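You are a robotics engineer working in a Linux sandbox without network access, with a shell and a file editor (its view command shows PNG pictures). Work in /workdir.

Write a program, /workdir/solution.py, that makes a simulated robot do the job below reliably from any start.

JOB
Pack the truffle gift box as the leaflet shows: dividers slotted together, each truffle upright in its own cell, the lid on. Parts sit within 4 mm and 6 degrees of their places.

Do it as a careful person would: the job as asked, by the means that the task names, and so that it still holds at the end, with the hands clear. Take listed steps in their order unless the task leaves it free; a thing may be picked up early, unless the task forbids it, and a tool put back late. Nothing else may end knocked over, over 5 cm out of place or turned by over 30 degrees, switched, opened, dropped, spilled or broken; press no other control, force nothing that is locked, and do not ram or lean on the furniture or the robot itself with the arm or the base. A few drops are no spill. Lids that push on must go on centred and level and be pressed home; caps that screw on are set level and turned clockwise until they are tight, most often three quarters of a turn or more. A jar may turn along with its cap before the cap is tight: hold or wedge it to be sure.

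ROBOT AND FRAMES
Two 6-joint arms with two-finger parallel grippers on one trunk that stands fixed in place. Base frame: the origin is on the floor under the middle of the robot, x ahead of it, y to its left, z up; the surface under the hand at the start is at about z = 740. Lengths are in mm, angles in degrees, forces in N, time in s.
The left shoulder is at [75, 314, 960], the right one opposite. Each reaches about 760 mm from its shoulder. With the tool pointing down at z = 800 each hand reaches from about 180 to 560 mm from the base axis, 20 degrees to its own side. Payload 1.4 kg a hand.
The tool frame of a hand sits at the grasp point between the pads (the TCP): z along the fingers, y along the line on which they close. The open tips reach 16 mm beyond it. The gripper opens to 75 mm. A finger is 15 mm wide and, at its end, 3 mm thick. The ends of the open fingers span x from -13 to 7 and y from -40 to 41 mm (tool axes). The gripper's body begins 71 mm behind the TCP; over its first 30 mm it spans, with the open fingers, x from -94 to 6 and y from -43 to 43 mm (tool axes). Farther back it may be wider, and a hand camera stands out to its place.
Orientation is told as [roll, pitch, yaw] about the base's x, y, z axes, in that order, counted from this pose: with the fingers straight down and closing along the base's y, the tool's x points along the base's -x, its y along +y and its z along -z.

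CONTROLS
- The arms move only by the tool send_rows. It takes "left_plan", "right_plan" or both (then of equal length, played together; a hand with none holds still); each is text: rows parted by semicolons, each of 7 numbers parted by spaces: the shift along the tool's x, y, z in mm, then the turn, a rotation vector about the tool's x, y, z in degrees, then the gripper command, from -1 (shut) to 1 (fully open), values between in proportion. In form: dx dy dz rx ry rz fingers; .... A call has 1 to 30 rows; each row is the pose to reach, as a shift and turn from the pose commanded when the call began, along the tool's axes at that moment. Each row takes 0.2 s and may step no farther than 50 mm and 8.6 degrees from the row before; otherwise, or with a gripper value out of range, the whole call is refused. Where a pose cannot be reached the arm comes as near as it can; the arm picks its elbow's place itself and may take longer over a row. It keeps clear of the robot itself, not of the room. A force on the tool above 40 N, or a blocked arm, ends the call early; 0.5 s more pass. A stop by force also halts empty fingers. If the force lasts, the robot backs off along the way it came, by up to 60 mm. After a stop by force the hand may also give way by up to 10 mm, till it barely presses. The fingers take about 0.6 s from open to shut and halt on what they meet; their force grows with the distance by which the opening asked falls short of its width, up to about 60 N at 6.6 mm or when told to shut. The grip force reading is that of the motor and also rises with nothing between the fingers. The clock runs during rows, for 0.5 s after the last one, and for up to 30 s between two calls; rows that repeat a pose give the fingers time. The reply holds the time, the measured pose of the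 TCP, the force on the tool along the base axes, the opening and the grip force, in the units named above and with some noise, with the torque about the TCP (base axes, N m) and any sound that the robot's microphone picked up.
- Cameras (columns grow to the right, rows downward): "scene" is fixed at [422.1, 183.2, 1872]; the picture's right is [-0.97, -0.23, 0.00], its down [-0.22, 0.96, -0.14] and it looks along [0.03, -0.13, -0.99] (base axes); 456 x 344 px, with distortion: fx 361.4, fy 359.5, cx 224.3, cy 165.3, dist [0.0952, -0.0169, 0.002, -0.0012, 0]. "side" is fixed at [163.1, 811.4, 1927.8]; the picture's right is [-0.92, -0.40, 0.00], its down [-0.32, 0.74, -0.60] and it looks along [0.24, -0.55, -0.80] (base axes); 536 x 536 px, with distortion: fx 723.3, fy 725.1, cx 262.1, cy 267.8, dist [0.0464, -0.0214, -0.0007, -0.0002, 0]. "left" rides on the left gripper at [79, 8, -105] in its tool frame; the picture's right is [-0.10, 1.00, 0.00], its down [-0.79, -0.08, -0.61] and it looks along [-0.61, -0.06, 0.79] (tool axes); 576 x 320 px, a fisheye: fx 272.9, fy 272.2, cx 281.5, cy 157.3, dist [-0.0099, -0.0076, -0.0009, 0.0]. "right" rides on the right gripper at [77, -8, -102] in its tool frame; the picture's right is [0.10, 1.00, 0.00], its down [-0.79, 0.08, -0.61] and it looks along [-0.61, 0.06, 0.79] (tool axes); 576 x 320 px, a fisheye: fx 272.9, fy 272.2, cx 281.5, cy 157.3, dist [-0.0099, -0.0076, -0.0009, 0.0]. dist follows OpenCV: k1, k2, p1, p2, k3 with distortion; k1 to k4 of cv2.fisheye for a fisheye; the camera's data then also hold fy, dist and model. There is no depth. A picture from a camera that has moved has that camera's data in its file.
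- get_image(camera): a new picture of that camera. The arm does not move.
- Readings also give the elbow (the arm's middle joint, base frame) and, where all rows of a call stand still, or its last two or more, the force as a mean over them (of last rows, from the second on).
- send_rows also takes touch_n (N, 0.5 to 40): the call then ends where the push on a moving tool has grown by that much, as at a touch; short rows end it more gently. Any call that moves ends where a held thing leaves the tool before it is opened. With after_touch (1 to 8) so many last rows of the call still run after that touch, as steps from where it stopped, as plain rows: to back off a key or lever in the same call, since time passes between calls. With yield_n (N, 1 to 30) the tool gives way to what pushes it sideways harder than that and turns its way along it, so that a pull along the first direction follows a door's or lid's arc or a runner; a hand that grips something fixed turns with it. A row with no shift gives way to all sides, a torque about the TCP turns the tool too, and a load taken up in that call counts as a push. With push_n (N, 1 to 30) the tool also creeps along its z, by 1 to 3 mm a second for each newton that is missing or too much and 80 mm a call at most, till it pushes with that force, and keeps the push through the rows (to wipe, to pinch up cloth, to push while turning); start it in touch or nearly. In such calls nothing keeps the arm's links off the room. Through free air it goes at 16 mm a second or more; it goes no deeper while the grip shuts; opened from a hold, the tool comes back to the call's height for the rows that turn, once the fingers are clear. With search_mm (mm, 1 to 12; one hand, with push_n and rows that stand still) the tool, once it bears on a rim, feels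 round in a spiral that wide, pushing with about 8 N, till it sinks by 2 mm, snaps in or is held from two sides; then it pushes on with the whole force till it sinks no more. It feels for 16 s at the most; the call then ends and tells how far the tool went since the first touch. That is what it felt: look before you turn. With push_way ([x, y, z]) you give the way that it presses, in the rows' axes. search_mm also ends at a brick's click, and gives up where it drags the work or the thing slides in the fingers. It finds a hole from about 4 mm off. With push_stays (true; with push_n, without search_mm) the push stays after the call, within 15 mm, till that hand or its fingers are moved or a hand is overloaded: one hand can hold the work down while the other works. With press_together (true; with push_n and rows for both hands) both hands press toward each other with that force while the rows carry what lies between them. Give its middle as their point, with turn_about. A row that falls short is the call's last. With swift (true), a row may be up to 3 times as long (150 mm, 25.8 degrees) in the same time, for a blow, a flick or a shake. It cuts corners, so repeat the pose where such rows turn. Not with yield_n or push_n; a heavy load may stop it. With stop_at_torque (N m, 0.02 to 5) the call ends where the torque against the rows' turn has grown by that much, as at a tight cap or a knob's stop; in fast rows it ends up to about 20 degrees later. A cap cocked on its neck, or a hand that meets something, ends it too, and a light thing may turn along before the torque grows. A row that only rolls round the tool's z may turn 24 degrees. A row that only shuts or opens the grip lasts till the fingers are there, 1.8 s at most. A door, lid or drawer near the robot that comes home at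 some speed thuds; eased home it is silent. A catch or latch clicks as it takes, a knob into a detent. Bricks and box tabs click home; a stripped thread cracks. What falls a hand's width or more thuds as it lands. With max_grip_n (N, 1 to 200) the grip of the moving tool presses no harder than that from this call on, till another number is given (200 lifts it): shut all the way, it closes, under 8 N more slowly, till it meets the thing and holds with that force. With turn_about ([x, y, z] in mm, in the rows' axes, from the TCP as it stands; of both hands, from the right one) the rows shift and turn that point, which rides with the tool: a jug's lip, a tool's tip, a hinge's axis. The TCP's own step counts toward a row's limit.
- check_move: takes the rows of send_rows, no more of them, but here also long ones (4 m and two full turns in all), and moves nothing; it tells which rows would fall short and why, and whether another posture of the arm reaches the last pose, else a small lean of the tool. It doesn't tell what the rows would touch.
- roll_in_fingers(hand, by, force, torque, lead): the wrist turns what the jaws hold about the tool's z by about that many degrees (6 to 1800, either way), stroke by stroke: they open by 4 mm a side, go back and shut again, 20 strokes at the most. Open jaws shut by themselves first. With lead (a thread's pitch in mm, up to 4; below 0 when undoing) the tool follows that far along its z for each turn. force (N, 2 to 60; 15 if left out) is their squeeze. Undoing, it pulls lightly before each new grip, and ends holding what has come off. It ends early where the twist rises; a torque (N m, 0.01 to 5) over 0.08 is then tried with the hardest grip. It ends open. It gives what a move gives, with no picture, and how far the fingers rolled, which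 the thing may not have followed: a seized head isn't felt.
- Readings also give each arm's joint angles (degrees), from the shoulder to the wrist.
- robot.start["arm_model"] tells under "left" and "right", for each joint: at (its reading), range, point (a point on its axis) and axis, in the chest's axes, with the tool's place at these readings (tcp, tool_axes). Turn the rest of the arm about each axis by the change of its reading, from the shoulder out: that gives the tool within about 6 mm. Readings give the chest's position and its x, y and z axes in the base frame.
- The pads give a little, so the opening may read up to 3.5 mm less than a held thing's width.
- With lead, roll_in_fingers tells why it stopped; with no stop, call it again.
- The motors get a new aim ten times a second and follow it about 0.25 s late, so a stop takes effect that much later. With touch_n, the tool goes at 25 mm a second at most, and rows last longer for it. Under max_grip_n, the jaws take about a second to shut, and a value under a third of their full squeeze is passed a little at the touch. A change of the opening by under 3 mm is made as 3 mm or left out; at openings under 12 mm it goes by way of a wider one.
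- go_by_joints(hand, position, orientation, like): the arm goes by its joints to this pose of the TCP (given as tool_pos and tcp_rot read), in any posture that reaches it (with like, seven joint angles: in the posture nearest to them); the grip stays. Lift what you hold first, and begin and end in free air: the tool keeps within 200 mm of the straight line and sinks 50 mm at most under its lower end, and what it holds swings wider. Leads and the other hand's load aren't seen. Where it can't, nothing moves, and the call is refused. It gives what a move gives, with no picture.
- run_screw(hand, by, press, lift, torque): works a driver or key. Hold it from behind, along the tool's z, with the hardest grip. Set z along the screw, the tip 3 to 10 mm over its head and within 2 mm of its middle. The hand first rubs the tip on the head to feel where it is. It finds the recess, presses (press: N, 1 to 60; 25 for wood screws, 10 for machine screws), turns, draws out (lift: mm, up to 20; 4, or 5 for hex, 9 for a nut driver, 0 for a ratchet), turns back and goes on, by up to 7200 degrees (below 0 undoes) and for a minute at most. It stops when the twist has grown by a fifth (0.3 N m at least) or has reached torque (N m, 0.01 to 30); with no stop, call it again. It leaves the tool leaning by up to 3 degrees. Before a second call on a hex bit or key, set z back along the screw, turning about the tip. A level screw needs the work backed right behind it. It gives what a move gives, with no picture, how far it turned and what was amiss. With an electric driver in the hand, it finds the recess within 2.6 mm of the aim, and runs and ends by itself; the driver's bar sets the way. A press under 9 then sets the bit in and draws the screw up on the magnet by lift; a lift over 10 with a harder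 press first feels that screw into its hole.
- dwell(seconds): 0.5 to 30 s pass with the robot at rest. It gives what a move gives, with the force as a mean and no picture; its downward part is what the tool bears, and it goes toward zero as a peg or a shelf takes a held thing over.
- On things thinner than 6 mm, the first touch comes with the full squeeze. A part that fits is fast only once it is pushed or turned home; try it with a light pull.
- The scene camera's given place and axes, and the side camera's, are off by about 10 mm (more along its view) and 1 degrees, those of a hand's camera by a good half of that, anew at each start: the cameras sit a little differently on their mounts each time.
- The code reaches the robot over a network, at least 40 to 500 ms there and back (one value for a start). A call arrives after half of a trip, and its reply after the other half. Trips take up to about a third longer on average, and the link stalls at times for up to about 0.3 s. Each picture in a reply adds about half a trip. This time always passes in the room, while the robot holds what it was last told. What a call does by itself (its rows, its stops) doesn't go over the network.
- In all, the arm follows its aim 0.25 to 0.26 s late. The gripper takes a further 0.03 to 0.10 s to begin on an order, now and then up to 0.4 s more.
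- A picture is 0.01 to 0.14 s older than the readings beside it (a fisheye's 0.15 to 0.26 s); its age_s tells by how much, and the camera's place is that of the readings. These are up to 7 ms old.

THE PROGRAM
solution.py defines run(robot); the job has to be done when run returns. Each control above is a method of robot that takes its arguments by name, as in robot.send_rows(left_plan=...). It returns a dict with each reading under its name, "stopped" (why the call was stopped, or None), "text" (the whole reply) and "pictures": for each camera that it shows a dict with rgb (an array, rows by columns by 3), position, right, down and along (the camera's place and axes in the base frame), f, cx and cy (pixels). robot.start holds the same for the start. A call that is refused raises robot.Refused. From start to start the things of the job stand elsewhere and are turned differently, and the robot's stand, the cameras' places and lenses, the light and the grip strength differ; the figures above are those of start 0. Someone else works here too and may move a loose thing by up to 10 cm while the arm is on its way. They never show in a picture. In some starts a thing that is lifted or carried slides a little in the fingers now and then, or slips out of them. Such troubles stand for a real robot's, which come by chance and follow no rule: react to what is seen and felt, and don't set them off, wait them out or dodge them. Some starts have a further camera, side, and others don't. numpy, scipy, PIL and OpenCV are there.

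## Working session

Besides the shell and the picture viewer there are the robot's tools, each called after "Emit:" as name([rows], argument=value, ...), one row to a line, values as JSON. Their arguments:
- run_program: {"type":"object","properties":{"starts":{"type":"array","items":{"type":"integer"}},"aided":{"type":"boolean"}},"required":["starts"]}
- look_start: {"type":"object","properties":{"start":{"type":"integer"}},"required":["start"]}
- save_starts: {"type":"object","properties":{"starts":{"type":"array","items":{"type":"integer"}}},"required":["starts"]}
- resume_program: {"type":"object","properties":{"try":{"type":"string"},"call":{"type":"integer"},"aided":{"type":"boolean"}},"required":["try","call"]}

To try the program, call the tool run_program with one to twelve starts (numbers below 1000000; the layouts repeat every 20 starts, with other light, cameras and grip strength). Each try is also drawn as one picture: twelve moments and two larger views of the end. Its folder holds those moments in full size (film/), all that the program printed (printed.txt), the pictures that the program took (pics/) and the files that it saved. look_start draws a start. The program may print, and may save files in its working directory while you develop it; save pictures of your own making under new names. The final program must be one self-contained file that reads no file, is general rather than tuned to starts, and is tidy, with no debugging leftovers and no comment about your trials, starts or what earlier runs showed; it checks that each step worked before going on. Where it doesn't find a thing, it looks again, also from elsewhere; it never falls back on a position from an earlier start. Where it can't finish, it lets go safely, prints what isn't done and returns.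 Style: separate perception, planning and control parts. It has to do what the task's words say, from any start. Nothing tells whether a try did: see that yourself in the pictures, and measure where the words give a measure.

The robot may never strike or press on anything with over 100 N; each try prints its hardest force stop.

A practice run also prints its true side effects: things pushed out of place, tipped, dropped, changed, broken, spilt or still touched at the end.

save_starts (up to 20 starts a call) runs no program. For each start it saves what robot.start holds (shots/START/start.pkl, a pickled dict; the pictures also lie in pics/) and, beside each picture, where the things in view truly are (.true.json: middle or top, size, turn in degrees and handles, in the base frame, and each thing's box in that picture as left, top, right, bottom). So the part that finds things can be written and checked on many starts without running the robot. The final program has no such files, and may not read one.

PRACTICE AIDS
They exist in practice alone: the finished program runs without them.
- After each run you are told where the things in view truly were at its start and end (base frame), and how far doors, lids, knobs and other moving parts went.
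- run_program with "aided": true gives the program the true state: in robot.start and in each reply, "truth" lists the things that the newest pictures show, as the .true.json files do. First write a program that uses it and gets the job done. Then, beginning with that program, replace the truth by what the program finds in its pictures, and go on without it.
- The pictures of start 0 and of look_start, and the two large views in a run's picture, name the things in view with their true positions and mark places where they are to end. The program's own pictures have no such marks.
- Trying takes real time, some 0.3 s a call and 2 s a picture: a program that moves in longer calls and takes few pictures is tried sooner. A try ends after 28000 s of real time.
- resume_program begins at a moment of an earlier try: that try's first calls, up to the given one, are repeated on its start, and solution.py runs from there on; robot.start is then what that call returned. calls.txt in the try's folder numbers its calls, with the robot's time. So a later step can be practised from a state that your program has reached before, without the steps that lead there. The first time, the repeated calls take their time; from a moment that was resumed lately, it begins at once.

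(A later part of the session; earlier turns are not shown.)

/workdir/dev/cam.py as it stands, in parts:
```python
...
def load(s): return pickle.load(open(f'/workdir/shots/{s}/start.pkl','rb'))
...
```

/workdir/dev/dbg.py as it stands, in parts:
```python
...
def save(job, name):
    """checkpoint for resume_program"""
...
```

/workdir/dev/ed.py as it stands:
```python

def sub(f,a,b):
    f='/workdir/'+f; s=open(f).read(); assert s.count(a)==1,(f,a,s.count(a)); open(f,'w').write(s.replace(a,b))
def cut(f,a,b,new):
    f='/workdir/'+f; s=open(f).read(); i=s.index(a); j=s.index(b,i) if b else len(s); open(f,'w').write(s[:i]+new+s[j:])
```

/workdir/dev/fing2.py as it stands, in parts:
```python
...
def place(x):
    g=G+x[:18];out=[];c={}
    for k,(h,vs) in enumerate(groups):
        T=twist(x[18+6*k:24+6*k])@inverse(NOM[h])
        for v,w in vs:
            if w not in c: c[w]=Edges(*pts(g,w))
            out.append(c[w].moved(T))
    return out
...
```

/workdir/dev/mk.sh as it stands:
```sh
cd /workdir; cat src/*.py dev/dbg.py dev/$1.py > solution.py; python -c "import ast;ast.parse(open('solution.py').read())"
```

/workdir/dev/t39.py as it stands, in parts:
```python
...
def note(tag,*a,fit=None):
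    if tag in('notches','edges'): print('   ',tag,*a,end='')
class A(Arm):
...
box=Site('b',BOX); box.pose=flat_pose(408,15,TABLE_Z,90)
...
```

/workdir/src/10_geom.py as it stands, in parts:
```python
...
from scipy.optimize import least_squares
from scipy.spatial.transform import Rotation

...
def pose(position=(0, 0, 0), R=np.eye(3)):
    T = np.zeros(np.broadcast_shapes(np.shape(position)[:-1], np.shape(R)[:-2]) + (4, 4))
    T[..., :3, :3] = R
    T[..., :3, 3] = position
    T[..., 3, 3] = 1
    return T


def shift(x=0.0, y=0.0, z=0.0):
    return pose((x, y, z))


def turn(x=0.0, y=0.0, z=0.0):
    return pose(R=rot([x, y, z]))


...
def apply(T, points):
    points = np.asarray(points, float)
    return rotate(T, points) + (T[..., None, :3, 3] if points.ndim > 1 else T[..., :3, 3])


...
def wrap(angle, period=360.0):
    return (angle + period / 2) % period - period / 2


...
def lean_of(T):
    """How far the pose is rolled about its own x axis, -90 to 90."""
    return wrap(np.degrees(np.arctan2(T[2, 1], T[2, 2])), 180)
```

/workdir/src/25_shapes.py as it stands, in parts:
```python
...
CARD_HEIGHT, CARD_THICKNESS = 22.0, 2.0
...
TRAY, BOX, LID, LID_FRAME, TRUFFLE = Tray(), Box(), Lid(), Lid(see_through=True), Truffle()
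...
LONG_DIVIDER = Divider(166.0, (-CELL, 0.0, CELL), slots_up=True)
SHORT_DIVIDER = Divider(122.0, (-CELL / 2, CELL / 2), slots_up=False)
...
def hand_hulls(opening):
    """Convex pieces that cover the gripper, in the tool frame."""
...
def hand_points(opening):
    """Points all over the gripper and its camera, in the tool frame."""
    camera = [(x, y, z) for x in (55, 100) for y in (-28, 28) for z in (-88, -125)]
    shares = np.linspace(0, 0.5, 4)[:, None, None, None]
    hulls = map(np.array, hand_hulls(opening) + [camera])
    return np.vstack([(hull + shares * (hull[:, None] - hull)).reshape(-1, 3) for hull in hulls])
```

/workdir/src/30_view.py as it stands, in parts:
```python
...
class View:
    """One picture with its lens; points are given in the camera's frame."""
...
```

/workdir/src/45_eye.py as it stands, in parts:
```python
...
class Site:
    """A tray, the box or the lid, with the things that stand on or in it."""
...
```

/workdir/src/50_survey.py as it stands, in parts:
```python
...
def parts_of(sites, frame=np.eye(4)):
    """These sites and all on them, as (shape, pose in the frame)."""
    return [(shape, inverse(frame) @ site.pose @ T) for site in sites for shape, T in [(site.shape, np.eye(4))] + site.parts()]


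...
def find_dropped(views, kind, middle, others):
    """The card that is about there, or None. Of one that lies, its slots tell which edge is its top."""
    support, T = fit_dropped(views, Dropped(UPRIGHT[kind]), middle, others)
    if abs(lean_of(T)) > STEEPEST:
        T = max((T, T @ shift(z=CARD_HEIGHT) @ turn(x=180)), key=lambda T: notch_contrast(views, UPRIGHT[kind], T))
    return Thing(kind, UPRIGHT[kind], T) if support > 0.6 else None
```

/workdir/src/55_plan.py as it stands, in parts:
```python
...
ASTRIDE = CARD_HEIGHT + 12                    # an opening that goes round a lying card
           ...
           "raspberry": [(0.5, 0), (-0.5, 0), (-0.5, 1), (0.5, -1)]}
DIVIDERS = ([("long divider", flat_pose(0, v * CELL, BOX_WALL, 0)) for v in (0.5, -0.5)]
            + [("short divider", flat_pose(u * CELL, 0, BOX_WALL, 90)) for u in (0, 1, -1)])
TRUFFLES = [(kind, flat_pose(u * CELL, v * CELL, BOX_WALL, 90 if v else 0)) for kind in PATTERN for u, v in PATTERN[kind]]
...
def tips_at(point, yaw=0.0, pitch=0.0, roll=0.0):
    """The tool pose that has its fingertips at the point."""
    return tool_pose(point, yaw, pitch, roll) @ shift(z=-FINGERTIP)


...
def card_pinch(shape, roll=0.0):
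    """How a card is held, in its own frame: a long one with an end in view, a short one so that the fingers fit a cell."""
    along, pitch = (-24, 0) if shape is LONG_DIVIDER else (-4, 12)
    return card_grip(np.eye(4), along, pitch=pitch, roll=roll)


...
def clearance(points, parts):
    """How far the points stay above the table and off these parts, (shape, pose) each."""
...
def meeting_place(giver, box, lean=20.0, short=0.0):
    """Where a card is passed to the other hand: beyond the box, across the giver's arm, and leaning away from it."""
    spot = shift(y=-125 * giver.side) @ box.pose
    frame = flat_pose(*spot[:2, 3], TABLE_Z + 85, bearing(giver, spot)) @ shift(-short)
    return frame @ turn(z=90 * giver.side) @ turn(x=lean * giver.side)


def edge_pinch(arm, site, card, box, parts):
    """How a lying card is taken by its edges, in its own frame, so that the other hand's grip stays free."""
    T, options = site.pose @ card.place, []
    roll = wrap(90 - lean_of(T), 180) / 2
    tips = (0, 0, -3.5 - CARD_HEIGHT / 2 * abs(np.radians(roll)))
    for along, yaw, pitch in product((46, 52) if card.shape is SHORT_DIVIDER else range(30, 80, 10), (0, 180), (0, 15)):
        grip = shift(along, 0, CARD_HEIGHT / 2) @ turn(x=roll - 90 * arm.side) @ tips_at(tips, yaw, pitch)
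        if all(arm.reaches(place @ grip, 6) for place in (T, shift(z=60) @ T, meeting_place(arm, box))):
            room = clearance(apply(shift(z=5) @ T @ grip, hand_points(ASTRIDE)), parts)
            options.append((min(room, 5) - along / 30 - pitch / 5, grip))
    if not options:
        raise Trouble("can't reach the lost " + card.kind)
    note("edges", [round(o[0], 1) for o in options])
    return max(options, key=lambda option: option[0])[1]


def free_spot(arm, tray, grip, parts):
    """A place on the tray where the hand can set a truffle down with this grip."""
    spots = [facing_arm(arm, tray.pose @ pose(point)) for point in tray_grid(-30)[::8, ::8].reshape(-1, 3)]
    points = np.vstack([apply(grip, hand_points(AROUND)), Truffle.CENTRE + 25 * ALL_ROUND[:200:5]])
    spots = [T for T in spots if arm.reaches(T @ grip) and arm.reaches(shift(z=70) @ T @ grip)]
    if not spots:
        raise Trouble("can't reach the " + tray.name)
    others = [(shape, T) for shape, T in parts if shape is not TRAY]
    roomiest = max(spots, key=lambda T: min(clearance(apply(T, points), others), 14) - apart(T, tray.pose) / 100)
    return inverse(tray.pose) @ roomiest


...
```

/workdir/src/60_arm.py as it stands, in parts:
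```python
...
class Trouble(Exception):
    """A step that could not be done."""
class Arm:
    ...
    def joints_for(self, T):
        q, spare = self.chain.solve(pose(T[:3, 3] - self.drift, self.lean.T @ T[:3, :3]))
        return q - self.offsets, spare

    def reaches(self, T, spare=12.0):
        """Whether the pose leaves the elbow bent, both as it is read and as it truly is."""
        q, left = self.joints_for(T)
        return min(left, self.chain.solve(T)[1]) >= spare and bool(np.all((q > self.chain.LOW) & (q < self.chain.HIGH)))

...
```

```bash
cd /workdir; python - <<'EOF'
from PIL import Image
import glob
fs=sorted(glob.glob('runs/058_start4103/pics/*_right.png'))
print([f[-13:] for f in fs[-16:]])
sel=[f for f in fs if int(f.split('/')[-1][:3])>=280]
ims=[Image.open(f) for f in sel[-4:]]
W=Image.new('RGB',(1152,640))
for k,im in enumerate(ims): W.paste(im,((k%2)*576,(k//2)*320))
W.save('/tmp/a.png')
EOF
grep -n "def hand_points" -A16 src/*.py; grep -n "blocks" src/25_shapes.py
```

```text
['277_right.png', '279_right.png', '281_right.png', '283_right.png', '285_right.png', '287_right.png', '290_right.png', '292_right.png', '309_right.png', '311_right.png', '314_right.png', '316_right.png', '318_right.png', '320_right.png', '322_right.png', '324_right.png']
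src/25_shapes.py:299:def hand_points(opening):
src/25_shapes.py-300-    """Points all over the gripper and its camera, in the tool frame."""
src/25_shapes.py-301-    camera = [(x, y, z) for x in (55, 100) for y in (-28, 28) for z in (-88, -125)]
src/25_shapes.py-302-    shares = np.linspace(0, 0.5, 4)[:, None, None, None]
src/25_shapes.py-303-    hulls = map(np.array, hand_hulls(opening) + [camera])
src/25_shapes.py-304-    return np.vstack([(hull + shares * (hull[:, None] - hull)).reshape(-1, 3) for hull in hulls])
72:    """A thing's edges, and the blocks that make up its body."""
74:    def __init__(self, edges, blocks):
75:        self.edges, self.blocks = edges, blocks
83:        for low, high in self.blocks:
159:        self.half, self.blocks = divider.half, divider.blocks
180:        super().__init__(sum(lines, Edges()), divider.blocks)
```

View /tmp/a.png

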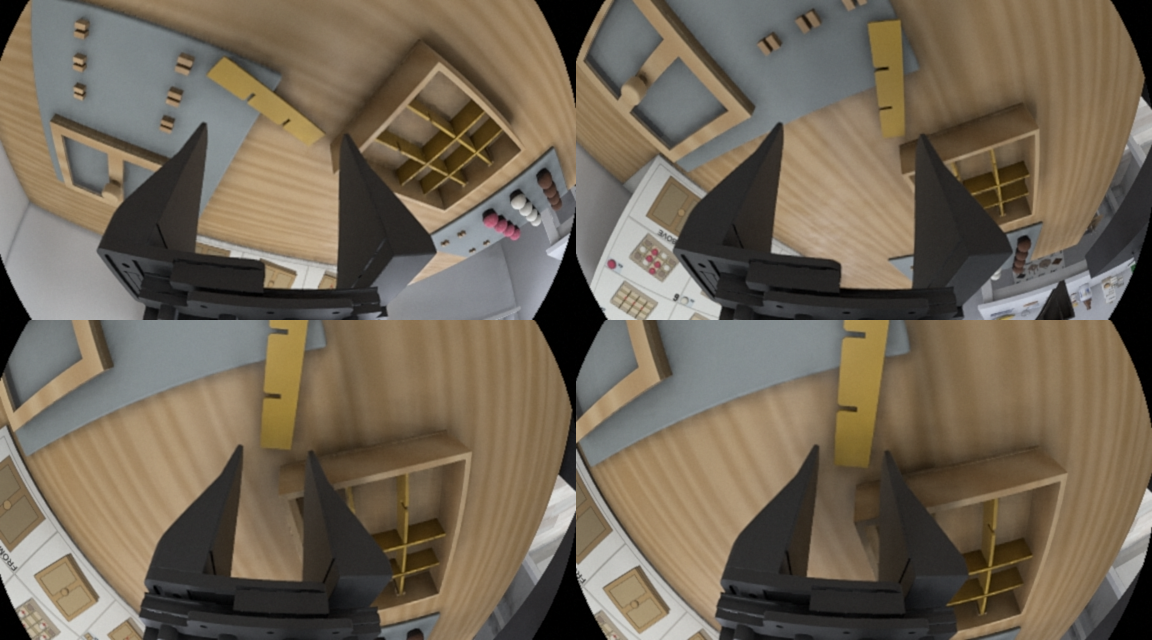

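```bash
cd /workdir && cat > dev/t41.py <<'EOF'
exec(open('/workdir/dev/t39.py').read().split("for side in (1,-1)")[0])
from scipy.spatial import ConvexHull
from scipy.optimize import minimize
def hulls(op):
    cam=[(x, y, z) for x in (55, 100) for y in (-28, 28) for z in (-88, -125)]
    return [np.array(h,float) for h in hand_hulls(op)+[cam]]
rng=np.random.default_rng(0)
def dense(op): return np.vstack([np.vstack([h,rng.dirichlet(np.ones(len(h))*0.12,4000)@h]) for h in hulls(op)])
from scipy.spatial import cKDTree
G,Tk=dense(ASTRIDE),dense(18)
for shape,side in ((SHORT_DIVIDER,-1),(LONG_DIVIDER,1)):
    g=A(side); M=meeting_place(g,box); tk=card_pinch(shape,-lean_of(M)/2); tree=cKDTree(apply(tk,Tk))
    for along in (-70,-52,-46,-38,22,30,38,46,52,70):
        if abs(along)>shape.half: continue
        out=[]
        for yaw,pitch in product((0,180),(0,15)):
            grip=shift(along,0,11)@turn(x=-90*side)@tips_at((0,0,-3.5),yaw,pitch)
            out.append('%5.1f%s'%(tree.query(apply(grip,G))[0].min(),'' if g.reaches(M@grip,6) else 'x'))
        print(shape.half,along,*out)
EOF
python dev/t41.py
```

```text
61.0 -52   7.2  16.8  30.3  20.6
61.0 -46   3.2  12.2  24.4  15.5
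61.0 -38   0.1   5.9  16.8   9.4
61.0 22   0.1   0.1   0.1   0.1
61.0 30   6.1   0.9   0.1   0.3
61.0 38  12.8   6.8   0.2   4.7
61.0 46  19.6  12.6   3.1  10.3
61.0 52  24.6  16.9   6.2  14.6
83.0 -70   9.2  19.9  33.3  24.7
83.0 -52   0.1   4.5  15.3   8.4
83.0 -46   0.1   0.3   9.3   2.8
83.0 -38   0.2   0.1   1.3   0.1
83.0 22   8.4   3.1   0.1   1.4
83.0 30  14.3   8.0   0.2   6.3
83.0 38  18.6  13.1   3.9  11.4
83.0 46  24.1  16.8   7.9  16.6
83.0 52  28.8  20.1  11.3  19.8
83.0 70  33.5  31.3  18.6  30.5
```

```bash
cd /workdir && cat src/05_head.py && python - <<'EOF'
import sys; sys.path.insert(0,'/workdir/dev')
from ed import *
cut('src/55_plan.py','def edge_pinch','def free_spot','''def edge_pinch(arm, site, card, box, parts):
    """How a lying card is taken by its edges, in its own frame, so that there is room for both hands."""
    T, meeting, options = site.pose @ card.place, meeting_place(arm, box), []
    other_hand = KDTree(apply(card_pinch(card.shape, -lean_of(meeting) / 2), hand_points(18)))
    roll = wrap(90 - lean_of(T), 180) / 2
    tips = (0, 0, -3.5 - CARD_HEIGHT / 2 * abs(np.radians(roll)))
    for along, yaw, pitch in product(np.linspace(-1, 1, 15) * (card.shape.half - 9), (0, 180), (0, 15)):
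        grip = shift(along, 0, CARD_HEIGHT / 2) @ turn(x=roll - 90 * arm.side) @ tips_at(tips, yaw, pitch)
        points = apply(grip, hand_points(ASTRIDE))
        room = min(clearance(apply(shift(z=5) @ T, points), parts), other_hand.query(points)[0].min() - 6, 5)
        if room > 0 and all(arm.reaches(place @ grip, 6) for place in (T, shift(z=60) @ T, meeting)):
            options.append((room - abs(along) / 30 - pitch / 5, grip))
    if not options:
        raise Trouble("can't get at the lost " + card.kind)
    note("edges", [(round(float(o[0]), 1), int(o[1][0, 3])) for o in options])
    return max(options, key=lambda option: option[0])[1]


''')
sub('src/05_head.py','from scipy.spatial.transform import Rotation','from scipy.spatial import KDTree\nfrom scipy.spatial.transform import Rotation')
EOF
cat > dev/t42.py <<'EOF'
exec(open('/workdir/dev/t39.py').read().split("for side in (1,-1)")[0])
for r,s,short in (('056',4001,0),('056',4002,0),('056',4004,0),('056',4006,1),('056',4012,1),('056',4013,1),('058',4103,1),('058',4111,0),('058',4012,1),('057',4006,1),('057',4012,1)):
    kind='short divider' if short else 'long divider'
    for f in sorted(glob.glob(f'/workdir/runs/{r}_start{s}/views_*.pkl')):
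        d=pickle.load(open(f,'rb'))
        if np.allclose(d['spot'],np.eye(4)): continue
        views=[]
        for v in d['views']:
            w=View.__new__(View); w.__dict__.update(v); w._responses={}; views.append(w)
        tray=Site('t',TRAY); tray.pose=d['pose']; box.pose=d['box']; arm=A(-1 if short else 1)
        card=find_dropped(views,kind,d['spot'],parts_of((tray,box),tray.pose))
        if card.place[2, 1] * arm.side < 0: card.place = card.place @ turn(z=180)
        t=time.time()
        try: grip=edge_pinch(arm,tray,card,box,parts_of((tray,box)))
        except Trouble as e: print(s,e); break
        W=tray.pose@card.place; print('\n',r,s,'along',grip[0,3].round(),'tcp',(W@grip)[:3,3],arm.joints_for(W@grip)[0],round(time.time()-t,1))
        break
EOF
python dev/t42.py | sed 's/ *notches [0-9.]*//g'
```

```text
"""Packs the truffle gift box: five dividers, twelve truffles, the lid.

The fixed cameras tell roughly where the box, the lid and the trays are. All fine
work goes by the hand cameras: edge models of the parts are fitted to their
pictures, which also corrects the errors of the arms' own readings.

Parts: geometry, models, perception, planning, control (arm, skills, job).
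"""Traceback (most recent call last):
  File "<stdin>", line 22, in <module>
  File "/workdir/dev/ed.py", line 3, in sub
    f='/workdir/'+f; s=open(f).read(); assert s.count(a)==1,(f,a,s.count(a)); open(f,'w').write(s.replace(a,b))
                                              ^^^^^^^^^^^^^
AssertionError: ('/workdir/src/05_head.py', 'from scipy.spatial.transform import Rotation', 0)
Traceback (most recent call last):
  File "/workdir/dev/t42.py", line 14, in <module>
    try: grip=edge_pinch(arm,tray,card,box,parts_of((tray,box)))
              ~~~~~~~~~~^^^^^^^^^^^^^^^^^^^^^^^^^^^^^^^^^^^^^^^^
  File "<string>", line 1479, in edge_pinch
NameError: name 'KDTree' is not defined
```

```bash
cd /workdir && python - <<'EOF'
import sys; sys.path.insert(0,'/workdir/dev')
from ed import *
sub('src/10_geom.py','from scipy.spatial.transform import Rotation','from scipy.spatial import KDTree\nfrom scipy.spatial.transform import Rotation')
EOF
head -14 src/10_geom.py; python dev/t42.py | sed 's/ *notches [0-9.]*//g'
```

```text
import copy
from contextlib import suppress
from functools import cached_property
from itertools import product

import cv2
import numpy as np
from scipy.optimize import least_squares
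from scipy.spatial import KDTree
from scipy.spatial.transform import Rotation


# ======================================================================
# Geometry: poses are 4 x 4 matrices, lengths mm, angles degrees
    edges [(2.5, -74), (-0.5, -78), (2.5, -74), (-0.5, -69), (-0.1, -67), (2.9, -63), (-0.6, -59), (3.2, -52), (-1.3, -48), (1.9, 21), (3.8, 31), (-1.3, 27), (2.5, 42), (-0.9, 38), (-0.1, 42), (1.2, 52), (-2.2, 48), (1.3, 52), (-0.0, 63), (-3.5, 59), (0.0, 63), (-4.7, 69)]
 056 4001 along 32.0 tcp [490.6 182.3 756.5] [ -21.9   58.8   55.7 -112.1    4.5  -59.8] 0.8
    edges [(-1.6, -74), (-3.2, -69), (-2.6, -59), (-1.3, -52), (-1.3, -48), (1.8, 21), (1.7, 31), (-1.6, 27), (-2.3, 35), (1.8, 42), (-2.7, 38), (-0.2, 42), (-2.0, 46), (2.1, 52), (-2.4, 48), (2.1, 52), (-1.6, 56), (2.5, 63), (-2.1, 59), (2.4, 63), (-1.3, 67), (2.5, 74), (-1.7, 69), (2.5, 74), (-1.0, 78)]
 056 4002 along 74.0 tcp [494.2 255.7 764.1] [  -1.5   48.4   72.2 -120.4    3.7   92. ] 0.8
    edges [(-0.3, -74), (-3.9, -78), (-0.2, -74), (-4.8, -69), (-4.3, -67), (-0.6, -63), (-0.9, -52), (1.7, 21), (-2.8, 27), (-4.2, 38), (-0.2, 42), (-1.3, 52)]
 056 4004 along 21.0 tcp [487.8 148.4 754.9] [ -26.1   58.1   57.3 -115.3    4.7  -61.6] 0.8
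    edges [(-0.7, -52), (-0.4, -44), (-0.2, -37), (-0.1, 37), (-0.4, 44), (-0.6, 52)]
 056 4006 along 37.0 tcp [ 495.4 -179.9  763.2] [ 19.6  68.   35.8 -92.5   3.3  74.1] 0.6
    edges [(0.7, -52), (-3.5, -56), (-3.2, -48), (2.7, 37), (-3.9, 33), (3.5, 44), (0.5, 40), (0.3, 47)]
 056 4012 along 45.0 tcp [ 502.2 -121.5  762.4] [  23.3   70.1   30.4 -101.3    0.1   14.4] 0.8
    edges [(0.9, -52), (0.3, -56), (0.5, -48), (-4.0, -41), (-0.9, 29), (3.2, 37), (-3.4, 33), (2.3, 44), (-1.2, 40), (2.0, 52), (-2.0, 47)]
 056 4013 along 37.0 tcp [ 501.9 -174.   764.1] [  20.9   65.6   40.3 -103.4   -4.7   37.6] 0.8
    edges [(0.8, -52), (0.3, -56), (0.5, -48), (-4.1, -41), (-3.6, 33)]
 058 4103 along -52.0 tcp [ 437.7 -190.8  765.6] [  23.    48.8   73.2 -119.    -5.1   47.3] 0.8
    edges [(1.6, -74), (-1.9, -78), (1.7, -74), (-2.8, -69), (-2.4, -67), (1.3, -63), (-3.3, -59), (0.8, -52), (-3.7, -48), (2.1, 21), (2.4, 31), (-1.2, 27), (-2.1, 35), (0.8, 42), (-2.3, 38), (0.0, 42), (-3.2, 46), (-3.5, 48), (0.2, 52), (-4.4, 56), (-1.0, 63), (-2.1, 74)]
 058 4111 along 32.0 tcp [481.9 154.7 755.3] [ -25.8   56.5   60.3 -116.     4.4  -64.8] 0.8
    edges [(0.9, -52), (0.3, -56), (0.5, -48), (-4.0, -41), (-0.9, 29), (2.1, 37), (-3.5, 33), (-2.3, 40), (-3.2, 47)]
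 058 4012 along 37.0 tcp [ 502.7 -149.1  761.7] [ 23.   71.8  28.6 -96.9  -4.2  30. ] 0.8
    edges [(0.6, -52), (0.3, -56), (3.3, -52), (0.3, -47), (0.2, -48), (3.5, -44), (0.5, -40), (3.8, -37), (-2.6, -33), (2.1, -29), (3.8, 37), (-4.0, 33), (2.8, 44), (-0.4, 40), (-1.6, 48), (1.8, 52), (-1.4, 47), (-1.6, 52), (-2.6, 56)]
 057 4006 along -37.0 tcp [ 485.  -244.6  771.7] [   3.8   46.    74.4 -119.6   -5.7  -95.1] 0.8
    edges [(1.1, -52), (0.3, -56), (0.5, -48), (-3.9, -41), (-3.1, 33), (-0.1, 40), (-0.9, 47)]
 057 4012 along -52.0 tcp [ 427.3 -166.7  765.9] [  23.3   52.1   66.5 -114.6   -4.5   12.6] 0.8
```

```bash
cd /workdir && sh dev/mk.sh e22
```

```text
(no output)
```

Emit:
run_program(starts=[4103,4012,4004,4100,4109,4114,4115], aided=true)

```text
start 4103: the program ran to its end; ended at 539 s after 325 calls; force stops 0; side effects: none; picture: runs/059_start4103/film.png
truly, at the start (base frame, mm): gift box middle [548.0, 41.0, 759.0], turned -105.0 degrees; long divider middle [658.0, 350.0, 759.0], turned -90.0 degrees; long divider middle [698.0, 350.0, 759.0], turned -90.0 degrees; short divider middle [448.0, -275.0, 759.0], turned -90.0 degrees; short divider middle [483.0, -275.0, 759.0], turned -90.0 degrees; short divider middle [518.0, -275.0, 759.0], turned -90.0 degrees; carob truffle middle [468.0, 437.0, 763.0], turned -90.0 degrees; carob truffle middle [468.0, 379.0, 763.0], turned -90.0 degrees; carob truffle middle [468.0, 321.0, 763.0], turned -90.0 degrees; carob truffle middle [468.0, 263.0, 763.0], turned -90.0 degrees; coconut truffle middle [528.0, 437.0, 763.0], turned -90.0 degrees; coconut truffle middle [528.0, 379.0, 763.0], turned -90.0 degrees; coconut truffle middle [528.0, 321.0, 763.0], turned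 -90.0 degrees; coconut truffle middle [528.0, 263.0, 763.0], turned -90.0 degrees; raspberry truffle middle [588.0, 437.0, 763.0], turned -90.0 degrees; raspberry truffle middle [588.0, 379.0, 763.0], turned -90.0 degrees
truly, at the end (base frame, mm): gift box middle [404.0, 14.0, 759.0], turned -89.0 degrees; long divider middle [383.0, 14.0, 756.0], turned -89.0 degrees; long divider middle [425.0, 15.0, 756.0], turned -89.0 degrees; short divider middle [404.0, 15.0, 756.0], turned -179.0 degrees; short divider middle [404.0, 57.0, 756.0], turned -179.0 degrees; short divider middle [404.0, -28.0, 756.0], turned -180.0 degrees; carob truffle middle [327.0, 437.0, 763.0], turned -93.0 degrees; carob truffle middle [324.0, 379.0, 763.0], turned -93.0 degrees; carob truffle middle [321.0, 321.0, 763.0], turned -93.0 degrees; carob truffle middle [319.0, 263.0, 763.0], turned -93.0 degrees; coconut truffle middle [387.0, 434.0, 763.0], turned -93.0 degrees; coconut truffle middle [384.0, 376.0, 763.0], turned -93.0 degrees; coconut truffle middle [381.0, 318.0, 763.0], turned -92.0 degrees; coconut truffle middle [379.0, 260.0, 763.0], turned -93.0 degrees; raspberry truffle middle [447.0, 431.0, 763.0], turned -93.0 degrees; raspberry truffle middle [444.0, 373.0, 763.0], turned -93.0 degrees
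case {'kind': np.str_('short divider'), 'share': 0.571308656308088, 'skip': 2}
dropped at row 5 9 [437.82 -86.3  848.14] [(383, 14, 756, -89, 0), (426, 15, 756, -89, 0), (405, 15, 756, -179, 0), (404, 57, 756, -179, 0), (454, -142, 748, -108, 92)]
Trouble (place a short divider): practice drop
undone []

start 4012: the program ran to its end; ended at 476 s after 330 calls; force stops 0; side effects: none; picture: runs/059_start4012/film.png
truly, at the start (base frame, mm): gift box middle [570.0, 30.0, 759.0], turned -72.0 degrees; long divider middle [658.0, 350.0, 759.0], turned -90.0 degrees; long divider middle [698.0, 350.0, 759.0], turned -90.0 degrees; short divider middle [448.0, -275.0, 759.0], turned -90.0 degrees; short divider middle [483.0, -275.0, 759.0], turned -90.0 degrees; short divider middle [518.0, -275.0, 759.0], turned -90.0 degrees; carob truffle middle [468.0, 437.0, 763.0], turned -90.0 degrees; carob truffle middle [468.0, 379.0, 763.0], turned -90.0 degrees; carob truffle middle [468.0, 321.0, 763.0], turned -90.0 degrees; carob truffle middle [468.0, 263.0, 763.0], turned -90.0 degrees; coconut truffle middle [528.0, 437.0, 763.0], turned -90.0 degrees; coconut truffle middle [528.0, 379.0, 763.0], turned -90.0 degrees; coconut truffle middle [528.0, 321.0, 763.0], turned -90.0 degrees; coconut truffle middle [528.0, 263.0, 763.0], turned -90.0 degrees; raspberry truffle middle [588.0, 437.0, 763.0], turned -90.0 degrees; raspberry truffle middle [588.0, 379.0, 763.0], turned -90.0 degrees
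truly, at the end (base frame, mm): gift box middle [415.0, 18.0, 759.0], turned -88.0 degrees; long divider middle [437.0, 19.0, 756.0], turned -88.0 degrees; long divider middle [394.0, 18.0, 756.0], turned -88.0 degrees; short divider middle [416.0, 19.0, 756.0], turned -178.0 degrees; short divider middle [417.0, -24.0, 756.0], turned -178.0 degrees; short divider middle [414.0, 60.0, 756.0], turned -178.0 degrees; carob truffle middle [347.0, 438.0, 763.0], turned -92.0 degrees; carob truffle middle [346.0, 380.0, 763.0], turned -92.0 degrees; carob truffle middle [344.0, 322.0, 763.0], turned -91.0 degrees; carob truffle middle [343.0, 264.0, 763.0], turned -91.0 degrees; coconut truffle middle [407.0, 436.0, 763.0], turned -92.0 degrees; coconut truffle middle [406.0, 378.0, 763.0], turned -92.0 degrees; coconut truffle middle [404.0, 320.0, 763.0], turned -91.0 degrees; coconut truffle middle [403.0, 262.0, 763.0], turned -91.0 degrees; raspberry truffle middle [467.0, 435.0, 763.0], turned -92.0 degrees; raspberry truffle middle [465.0, 377.0, 763.0], turned -92.0 degrees
case {'kind': np.str_('short divider'), 'share': 0.43380926877772874, 'skip': 2}
dropped at row 10 23 [ 469.83 -129.66  845.94] [(436, 19, 756, -88, 0), (394, 18, 756, -88, 0), (415, 19, 756, -178, 1), (417, -24, 756, -178, 0), (468, -145, 748, -138, 96)]
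Trouble (place a short divider): practice drop
undone []

start 4004: the program ran to its end; ended at 522 s after 292 calls; force stops 0; side effects: none; picture: runs/059_start4004/film.png
truly, at the start (base frame, mm): gift box middle [569.0, 76.0, 759.0], turned -87.0 degrees; long divider middle [658.0, 350.0, 759.0], turned -90.0 degrees; long divider middle [698.0, 350.0, 759.0], turned -90.0 degrees; short divider middle [448.0, -275.0, 759.0], turned -90.0 degrees; short divider middle [483.0, -275.0, 759.0], turned -90.0 degrees; short divider middle [518.0, -275.0, 759.0], turned -90.0 degrees; carob truffle middle [468.0, 437.0, 763.0], turned -90.0 degrees; carob truffle middle [468.0, 379.0, 763.0], turned -90.0 degrees; carob truffle middle [468.0, 321.0, 763.0], turned -90.0 degrees; carob truffle middle [468.0, 263.0, 763.0], turned -90.0 degrees; coconut truffle middle [528.0, 437.0, 763.0], turned -90.0 degrees; coconut truffle middle [528.0, 379.0, 763.0], turned -90.0 degrees; coconut truffle middle [528.0, 321.0, 763.0], turned -90.0 degrees; coconut truffle middle [528.0, 263.0, 763.0], turned -90.0 degrees; raspberry truffle middle [588.0, 437.0, 763.0], turned -90.0 degrees; raspberry truffle middle [588.0, 379.0, 763.0], turned -90.0 degrees
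truly, at the end (base frame, mm): gift box middle [416.0, 18.0, 759.0], turned -85.0 degrees; long divider middle [437.0, 19.0, 756.0], turned -85.0 degrees; long divider middle [395.0, 16.0, 756.0], turned -85.0 degrees; short divider middle [416.0, 18.0, 756.0], turned -175.0 degrees; short divider middle [420.0, -25.0, 756.0], turned -176.0 degrees; short divider middle [413.0, 60.0, 756.0], turned -175.0 degrees; carob truffle middle [342.0, 437.0, 763.0], turned -92.0 degrees; carob truffle middle [340.0, 379.0, 763.0], turned -92.0 degrees; carob truffle middle [338.0, 321.0, 763.0], turned -92.0 degrees; carob truffle middle [336.0, 263.0, 763.0], turned -92.0 degrees; coconut truffle middle [402.0, 436.0, 763.0], turned -92.0 degrees; coconut truffle middle [400.0, 378.0, 763.0], turned -92.0 degrees; coconut truffle middle [398.0, 320.0, 763.0], turned -92.0 degrees; coconut truffle middle [396.0, 262.0, 763.0], turned -92.0 degrees; raspberry truffle middle [462.0, 434.0, 763.0], turned -92.0 degrees; raspberry truffle middle [460.0, 376.0, 763.0], turned -92.0 degrees
case {'kind': np.str_('long divider'), 'share': 0.5653402677151484, 'skip': 1}
dropped at row 7 12 [448.02 142.43 844.07] [(436, 19, 756, -86, 0), (482, 187, 753, -88, 54), (448, -275, 759, -90, 0), (483, -275, 759, -90, 0), (518, -275, 759, -90, 0)]
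Trouble (place a long divider): practice drop
undone []

start 4100: the program ran to its end; ended at 617 s after 331 calls; force stops 0; side effects: none; picture: runs/059_start4100/film.png
truly, at the start (base frame, mm): gift box middle [569.0, -40.0, 759.0], turned -92.0 degrees; long divider middle [658.0, 350.0, 759.0], turned -90.0 degrees; long divider middle [698.0, 350.0, 759.0], turned -90.0 degrees; short divider middle [448.0, -275.0, 759.0], turned -90.0 degrees; short divider middle [483.0, -275.0, 759.0], turned -90.0 degrees; short divider middle [518.0, -275.0, 759.0], turned -90.0 degrees; carob truffle middle [468.0, 437.0, 763.0], turned -90.0 degrees; carob truffle middle [468.0, 379.0, 763.0], turned -90.0 degrees; carob truffle middle [468.0, 321.0, 763.0], turned -90.0 degrees; carob truffle middle [468.0, 263.0, 763.0], turned -90.0 degrees; coconut truffle middle [528.0, 437.0, 763.0], turned -90.0 degrees; coconut truffle middle [528.0, 379.0, 763.0], turned -90.0 degrees; coconut truffle middle [528.0, 321.0, 763.0], turned -90.0 degrees; coconut truffle middle [528.0, 263.0, 763.0], turned -90.0 degrees; raspberry truffle middle [588.0, 437.0, 763.0], turned -90.0 degrees; raspberry truffle middle [588.0, 379.0, 763.0], turned -90.0 degrees
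truly, at the end (base frame, mm): gift box middle [405.0, 20.0, 759.0], turned -88.0 degrees; long divider middle [426.0, 21.0, 756.0], turned -87.0 degrees; long divider middle [384.0, 19.0, 756.0], turned -87.0 degrees; short divider middle [406.0, 20.0, 756.0], turned -178.0 degrees; short divider middle [408.0, -22.0, 756.0], turned -178.0 degrees; short divider middle [403.0, 62.0, 756.0], turned -178.0 degrees; carob truffle middle [335.0, 438.0, 763.0], turned -93.0 degrees; carob truffle middle [333.0, 380.0, 763.0], turned -93.0 degrees; carob truffle middle [330.0, 322.0, 763.0], turned -92.0 degrees; carob truffle middle [328.0, 264.0, 763.0], turned -92.0 degrees; coconut truffle middle [395.0, 435.0, 763.0], turned -93.0 degrees; coconut truffle middle [392.0, 377.0, 763.0], turned -93.0 degrees; coconut truffle middle [390.0, 319.0, 763.0], turned -92.0 degrees; coconut truffle middle [388.0, 261.0, 763.0], turned -92.0 degrees; raspberry truffle middle [455.0, 433.0, 763.0], turned -93.0 degrees; raspberry truffle middle [452.0, 375.0, 763.0], turned -93.0 degrees
case {'kind': np.str_('long divider'), 'share': 0.27934873051346265, 'skip': 1}
dropped at row 3 11 [490.82 235.29 841.62] [(426, 22, 756, -88, 0), (538, 279, 749, -86, 90), (448, -275, 759, -90, 0), (483, -275, 759, -90, 0), (518, -275, 759, -90, 0)]
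Trouble (place a long divider): practice drop
undone []

start 4109: the program ran to its end; ended at 500 s after 309 calls; force stops 0; side effects: none; picture: runs/059_start4109/film.png
truly, at the start (base frame, mm): gift box middle [569.0, 27.0, 759.0], turned -61.0 degrees; long divider middle [658.0, 350.0, 759.0], turned -90.0 degrees; long divider middle [698.0, 350.0, 759.0], turned -90.0 degrees; short divider middle [448.0, -275.0, 759.0], turned -90.0 degrees; short divider middle [483.0, -275.0, 759.0], turned -90.0 degrees; short divider middle [518.0, -275.0, 759.0], turned -90.0 degrees; carob truffle middle [468.0, 437.0, 763.0], turned -90.0 degrees; carob truffle middle [468.0, 379.0, 763.0], turned -90.0 degrees; carob truffle middle [468.0, 321.0, 763.0], turned -90.0 degrees; carob truffle middle [468.0, 263.0, 763.0], turned -90.0 degrees; coconut truffle middle [528.0, 437.0, 763.0], turned -90.0 degrees; coconut truffle middle [528.0, 379.0, 763.0], turned -90.0 degrees; coconut truffle middle [528.0, 321.0, 763.0], turned -90.0 degrees; coconut truffle middle [528.0, 263.0, 763.0], turned -90.0 degrees; raspberry truffle middle [588.0, 437.0, 763.0], turned -90.0 degrees; raspberry truffle middle [588.0, 379.0, 763.0], turned -90.0 degrees
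truly, at the end (base frame, mm): gift box middle [416.0, 28.0, 759.0], turned -86.0 degrees; long divider middle [437.0, 30.0, 756.0], turned -86.0 degrees; long divider middle [395.0, 27.0, 756.0], turned -86.0 degrees; short divider middle [417.0, 29.0, 756.0], turned -177.0 degrees; short divider middle [419.0, -14.0, 756.0], turned -177.0 degrees; short divider middle [414.0, 70.0, 756.0], turned -176.0 degrees; carob truffle middle [349.0, 439.0, 763.0], turned -92.0 degrees; carob truffle middle [347.0, 381.0, 763.0], turned -92.0 degrees; carob truffle middle [346.0, 323.0, 763.0], turned -91.0 degrees; carob truffle middle [345.0, 265.0, 763.0], turned -91.0 degrees; coconut truffle middle [409.0, 437.0, 763.0], turned -92.0 degrees; coconut truffle middle [407.0, 379.0, 763.0], turned -92.0 degrees; coconut truffle middle [406.0, 321.0, 763.0], turned -91.0 degrees; coconut truffle middle [405.0, 263.0, 763.0], turned -91.0 degrees; raspberry truffle middle [469.0, 436.0, 763.0], turned -92.0 degrees; raspberry truffle middle [467.0, 378.0, 763.0], turned -92.0 degrees
case {'kind': np.str_('short divider'), 'share': 0.2694658793651337, 'skip': 2}
dropped at row 6 22 [ 481.39 -165.6   843.45] [(434, 29, 756, -86, 0), (392, 26, 756, -86, 0), (413, 28, 756, -177, 0), (416, -15, 756, -177, 0), (493, -201, 765, -120, 6)]
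Trouble (place a short divider): practice drop
undone []

start 4114: the program ran to its end; ended at 540 s after 304 calls; force stops 0; side effects: none; picture: runs/059_start4114/film.png
truly, at the start (base frame, mm): gift box middle [556.0, 30.0, 759.0], turned -98.0 degrees; long divider middle [658.0, 350.0, 759.0], turned -90.0 degrees; long divider middle [698.0, 350.0, 759.0], turned -90.0 degrees; short divider middle [448.0, -275.0, 759.0], turned -90.0 degrees; short divider middle [483.0, -275.0, 759.0], turned -90.0 degrees; short divider middle [518.0, -275.0, 759.0], turned -90.0 degrees; carob truffle middle [468.0, 437.0, 763.0], turned -90.0 degrees; carob truffle middle [468.0, 379.0, 763.0], turned -90.0 degrees; carob truffle middle [468.0, 321.0, 763.0], turned -90.0 degrees; carob truffle middle [468.0, 263.0, 763.0], turned -90.0 degrees; coconut truffle middle [528.0, 437.0, 763.0], turned -90.0 degrees; coconut truffle middle [528.0, 379.0, 763.0], turned -90.0 degrees; coconut truffle middle [528.0, 321.0, 763.0], turned -90.0 degrees; coconut truffle middle [528.0, 263.0, 763.0], turned -90.0 degrees; raspberry truffle middle [588.0, 437.0, 763.0], turned -90.0 degrees; raspberry truffle middle [588.0, 379.0, 763.0], turned -90.0 degrees
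truly, at the end (base frame, mm): gift box middle [410.0, 14.0, 759.0], turned -88.0 degrees; long divider middle [388.0, 13.0, 756.0], turned -88.0 degrees; long divider middle [430.0, 15.0, 756.0], turned 92.0 degrees; short divider middle [409.0, 14.0, 756.0], turned -178.0 degrees; short divider middle [408.0, 56.0, 756.0], turned -177.0 degrees; short divider middle [410.0, -28.0, 756.0], turned -178.0 degrees; carob truffle middle [333.0, 438.0, 763.0], turned -92.0 degrees; carob truffle middle [331.0, 380.0, 763.0], turned -92.0 degrees; carob truffle middle [330.0, 322.0, 763.0], turned -92.0 degrees; carob truffle middle [328.0, 264.0, 763.0], turned -92.0 degrees; coconut truffle middle [393.0, 436.0, 763.0], turned -92.0 degrees; coconut truffle middle [391.0, 378.0, 763.0], turned -92.0 degrees; coconut truffle middle [390.0, 320.0, 763.0], turned -92.0 degrees; coconut truffle middle [388.0, 262.0, 763.0], turned -92.0 degrees; raspberry truffle middle [453.0, 434.0, 763.0], turned -92.0 degrees; raspberry truffle middle [451.0, 376.0, 763.0], turned -92.0 degrees
case {'kind': np.str_('long divider'), 'share': 0.35607999738861956, 'skip': 1}
dropped at row 4 11 [498.61 216.62 844.64] [(388, 13, 756, -88, 0), (509, 249, 754, -84, 94), (448, -275, 759, -90, 0), (483, -275, 759, -90, 0), (518, -275, 759, -90, 0)]
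Trouble (place a long divider): practice drop
undone []

start 4115: the program ran to its end; ended at 586 s after 319 calls; force stops 0; side effects: none; picture: runs/059_start4115/film.png
truly, at the start (base frame, mm): gift box middle [576.0, 33.0, 759.0], turned -86.0 degrees; long divider middle [658.0, 350.0, 759.0], turned -90.0 degrees; long divider middle [698.0, 350.0, 759.0], turned -90.0 degrees; short divider middle [448.0, -275.0, 759.0], turned -90.0 degrees; short divider middle [483.0, -275.0, 759.0], turned -90.0 degrees; short divider middle [518.0, -275.0, 759.0], turned -90.0 degrees; carob truffle middle [468.0, 437.0, 763.0], turned -90.0 degrees; carob truffle middle [468.0, 379.0, 763.0], turned -90.0 degrees; carob truffle middle [468.0, 321.0, 763.0], turned -90.0 degrees; carob truffle middle [468.0, 263.0, 763.0], turned -90.0 degrees; coconut truffle middle [528.0, 437.0, 763.0], turned -90.0 degrees; coconut truffle middle [528.0, 379.0, 763.0], turned -90.0 degrees; coconut truffle middle [528.0, 321.0, 763.0], turned -90.0 degrees; coconut truffle middle [528.0, 263.0, 763.0], turned -90.0 degrees; raspberry truffle middle [588.0, 437.0, 763.0], turned -90.0 degrees; raspberry truffle middle [588.0, 379.0, 763.0], turned -90.0 degrees
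truly, at the end (base frame, mm): gift box middle [410.0, 20.0, 759.0], turned -87.0 degrees; long divider middle [431.0, 21.0, 756.0], turned -87.0 degrees; long divider middle [388.0, 18.0, 756.0], turned -87.0 degrees; short divider middle [410.0, 19.0, 756.0], turned -177.0 degrees; short divider middle [411.0, -23.0, 756.0], turned -177.0 degrees; short divider middle [407.0, 61.0, 756.0], turned -177.0 degrees; carob truffle middle [346.0, 439.0, 763.0], turned -91.0 degrees; carob truffle middle [344.0, 381.0, 763.0], turned -91.0 degrees; carob truffle middle [343.0, 323.0, 763.0], turned -91.0 degrees; carob truffle middle [342.0, 264.0, 763.0], turned -91.0 degrees; coconut truffle middle [406.0, 437.0, 763.0], turned -91.0 degrees; coconut truffle middle [404.0, 379.0, 763.0], turned -91.0 degrees; coconut truffle middle [403.0, 321.0, 763.0], turned -91.0 degrees; coconut truffle middle [402.0, 263.0, 763.0], turned -91.0 degrees; raspberry truffle middle [465.0, 436.0, 763.0], turned -91.0 degrees; raspberry truffle middle [464.0, 378.0, 763.0], turned -91.0 degrees
case {'kind': np.str_('short divider'), 'share': 0.42710478411400266, 'skip': 2}
dropped at row 10 23 [ 462.72 -130.93  846.65] [(431, 21, 756, -87, 0), (388, 19, 756, -87, 0), (409, 19, 756, -178, 0), (411, -22, 756, -177, 0), (456, -143, 748, -137, 96)]
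Trouble (place a short divider): practice drop
undone []
```

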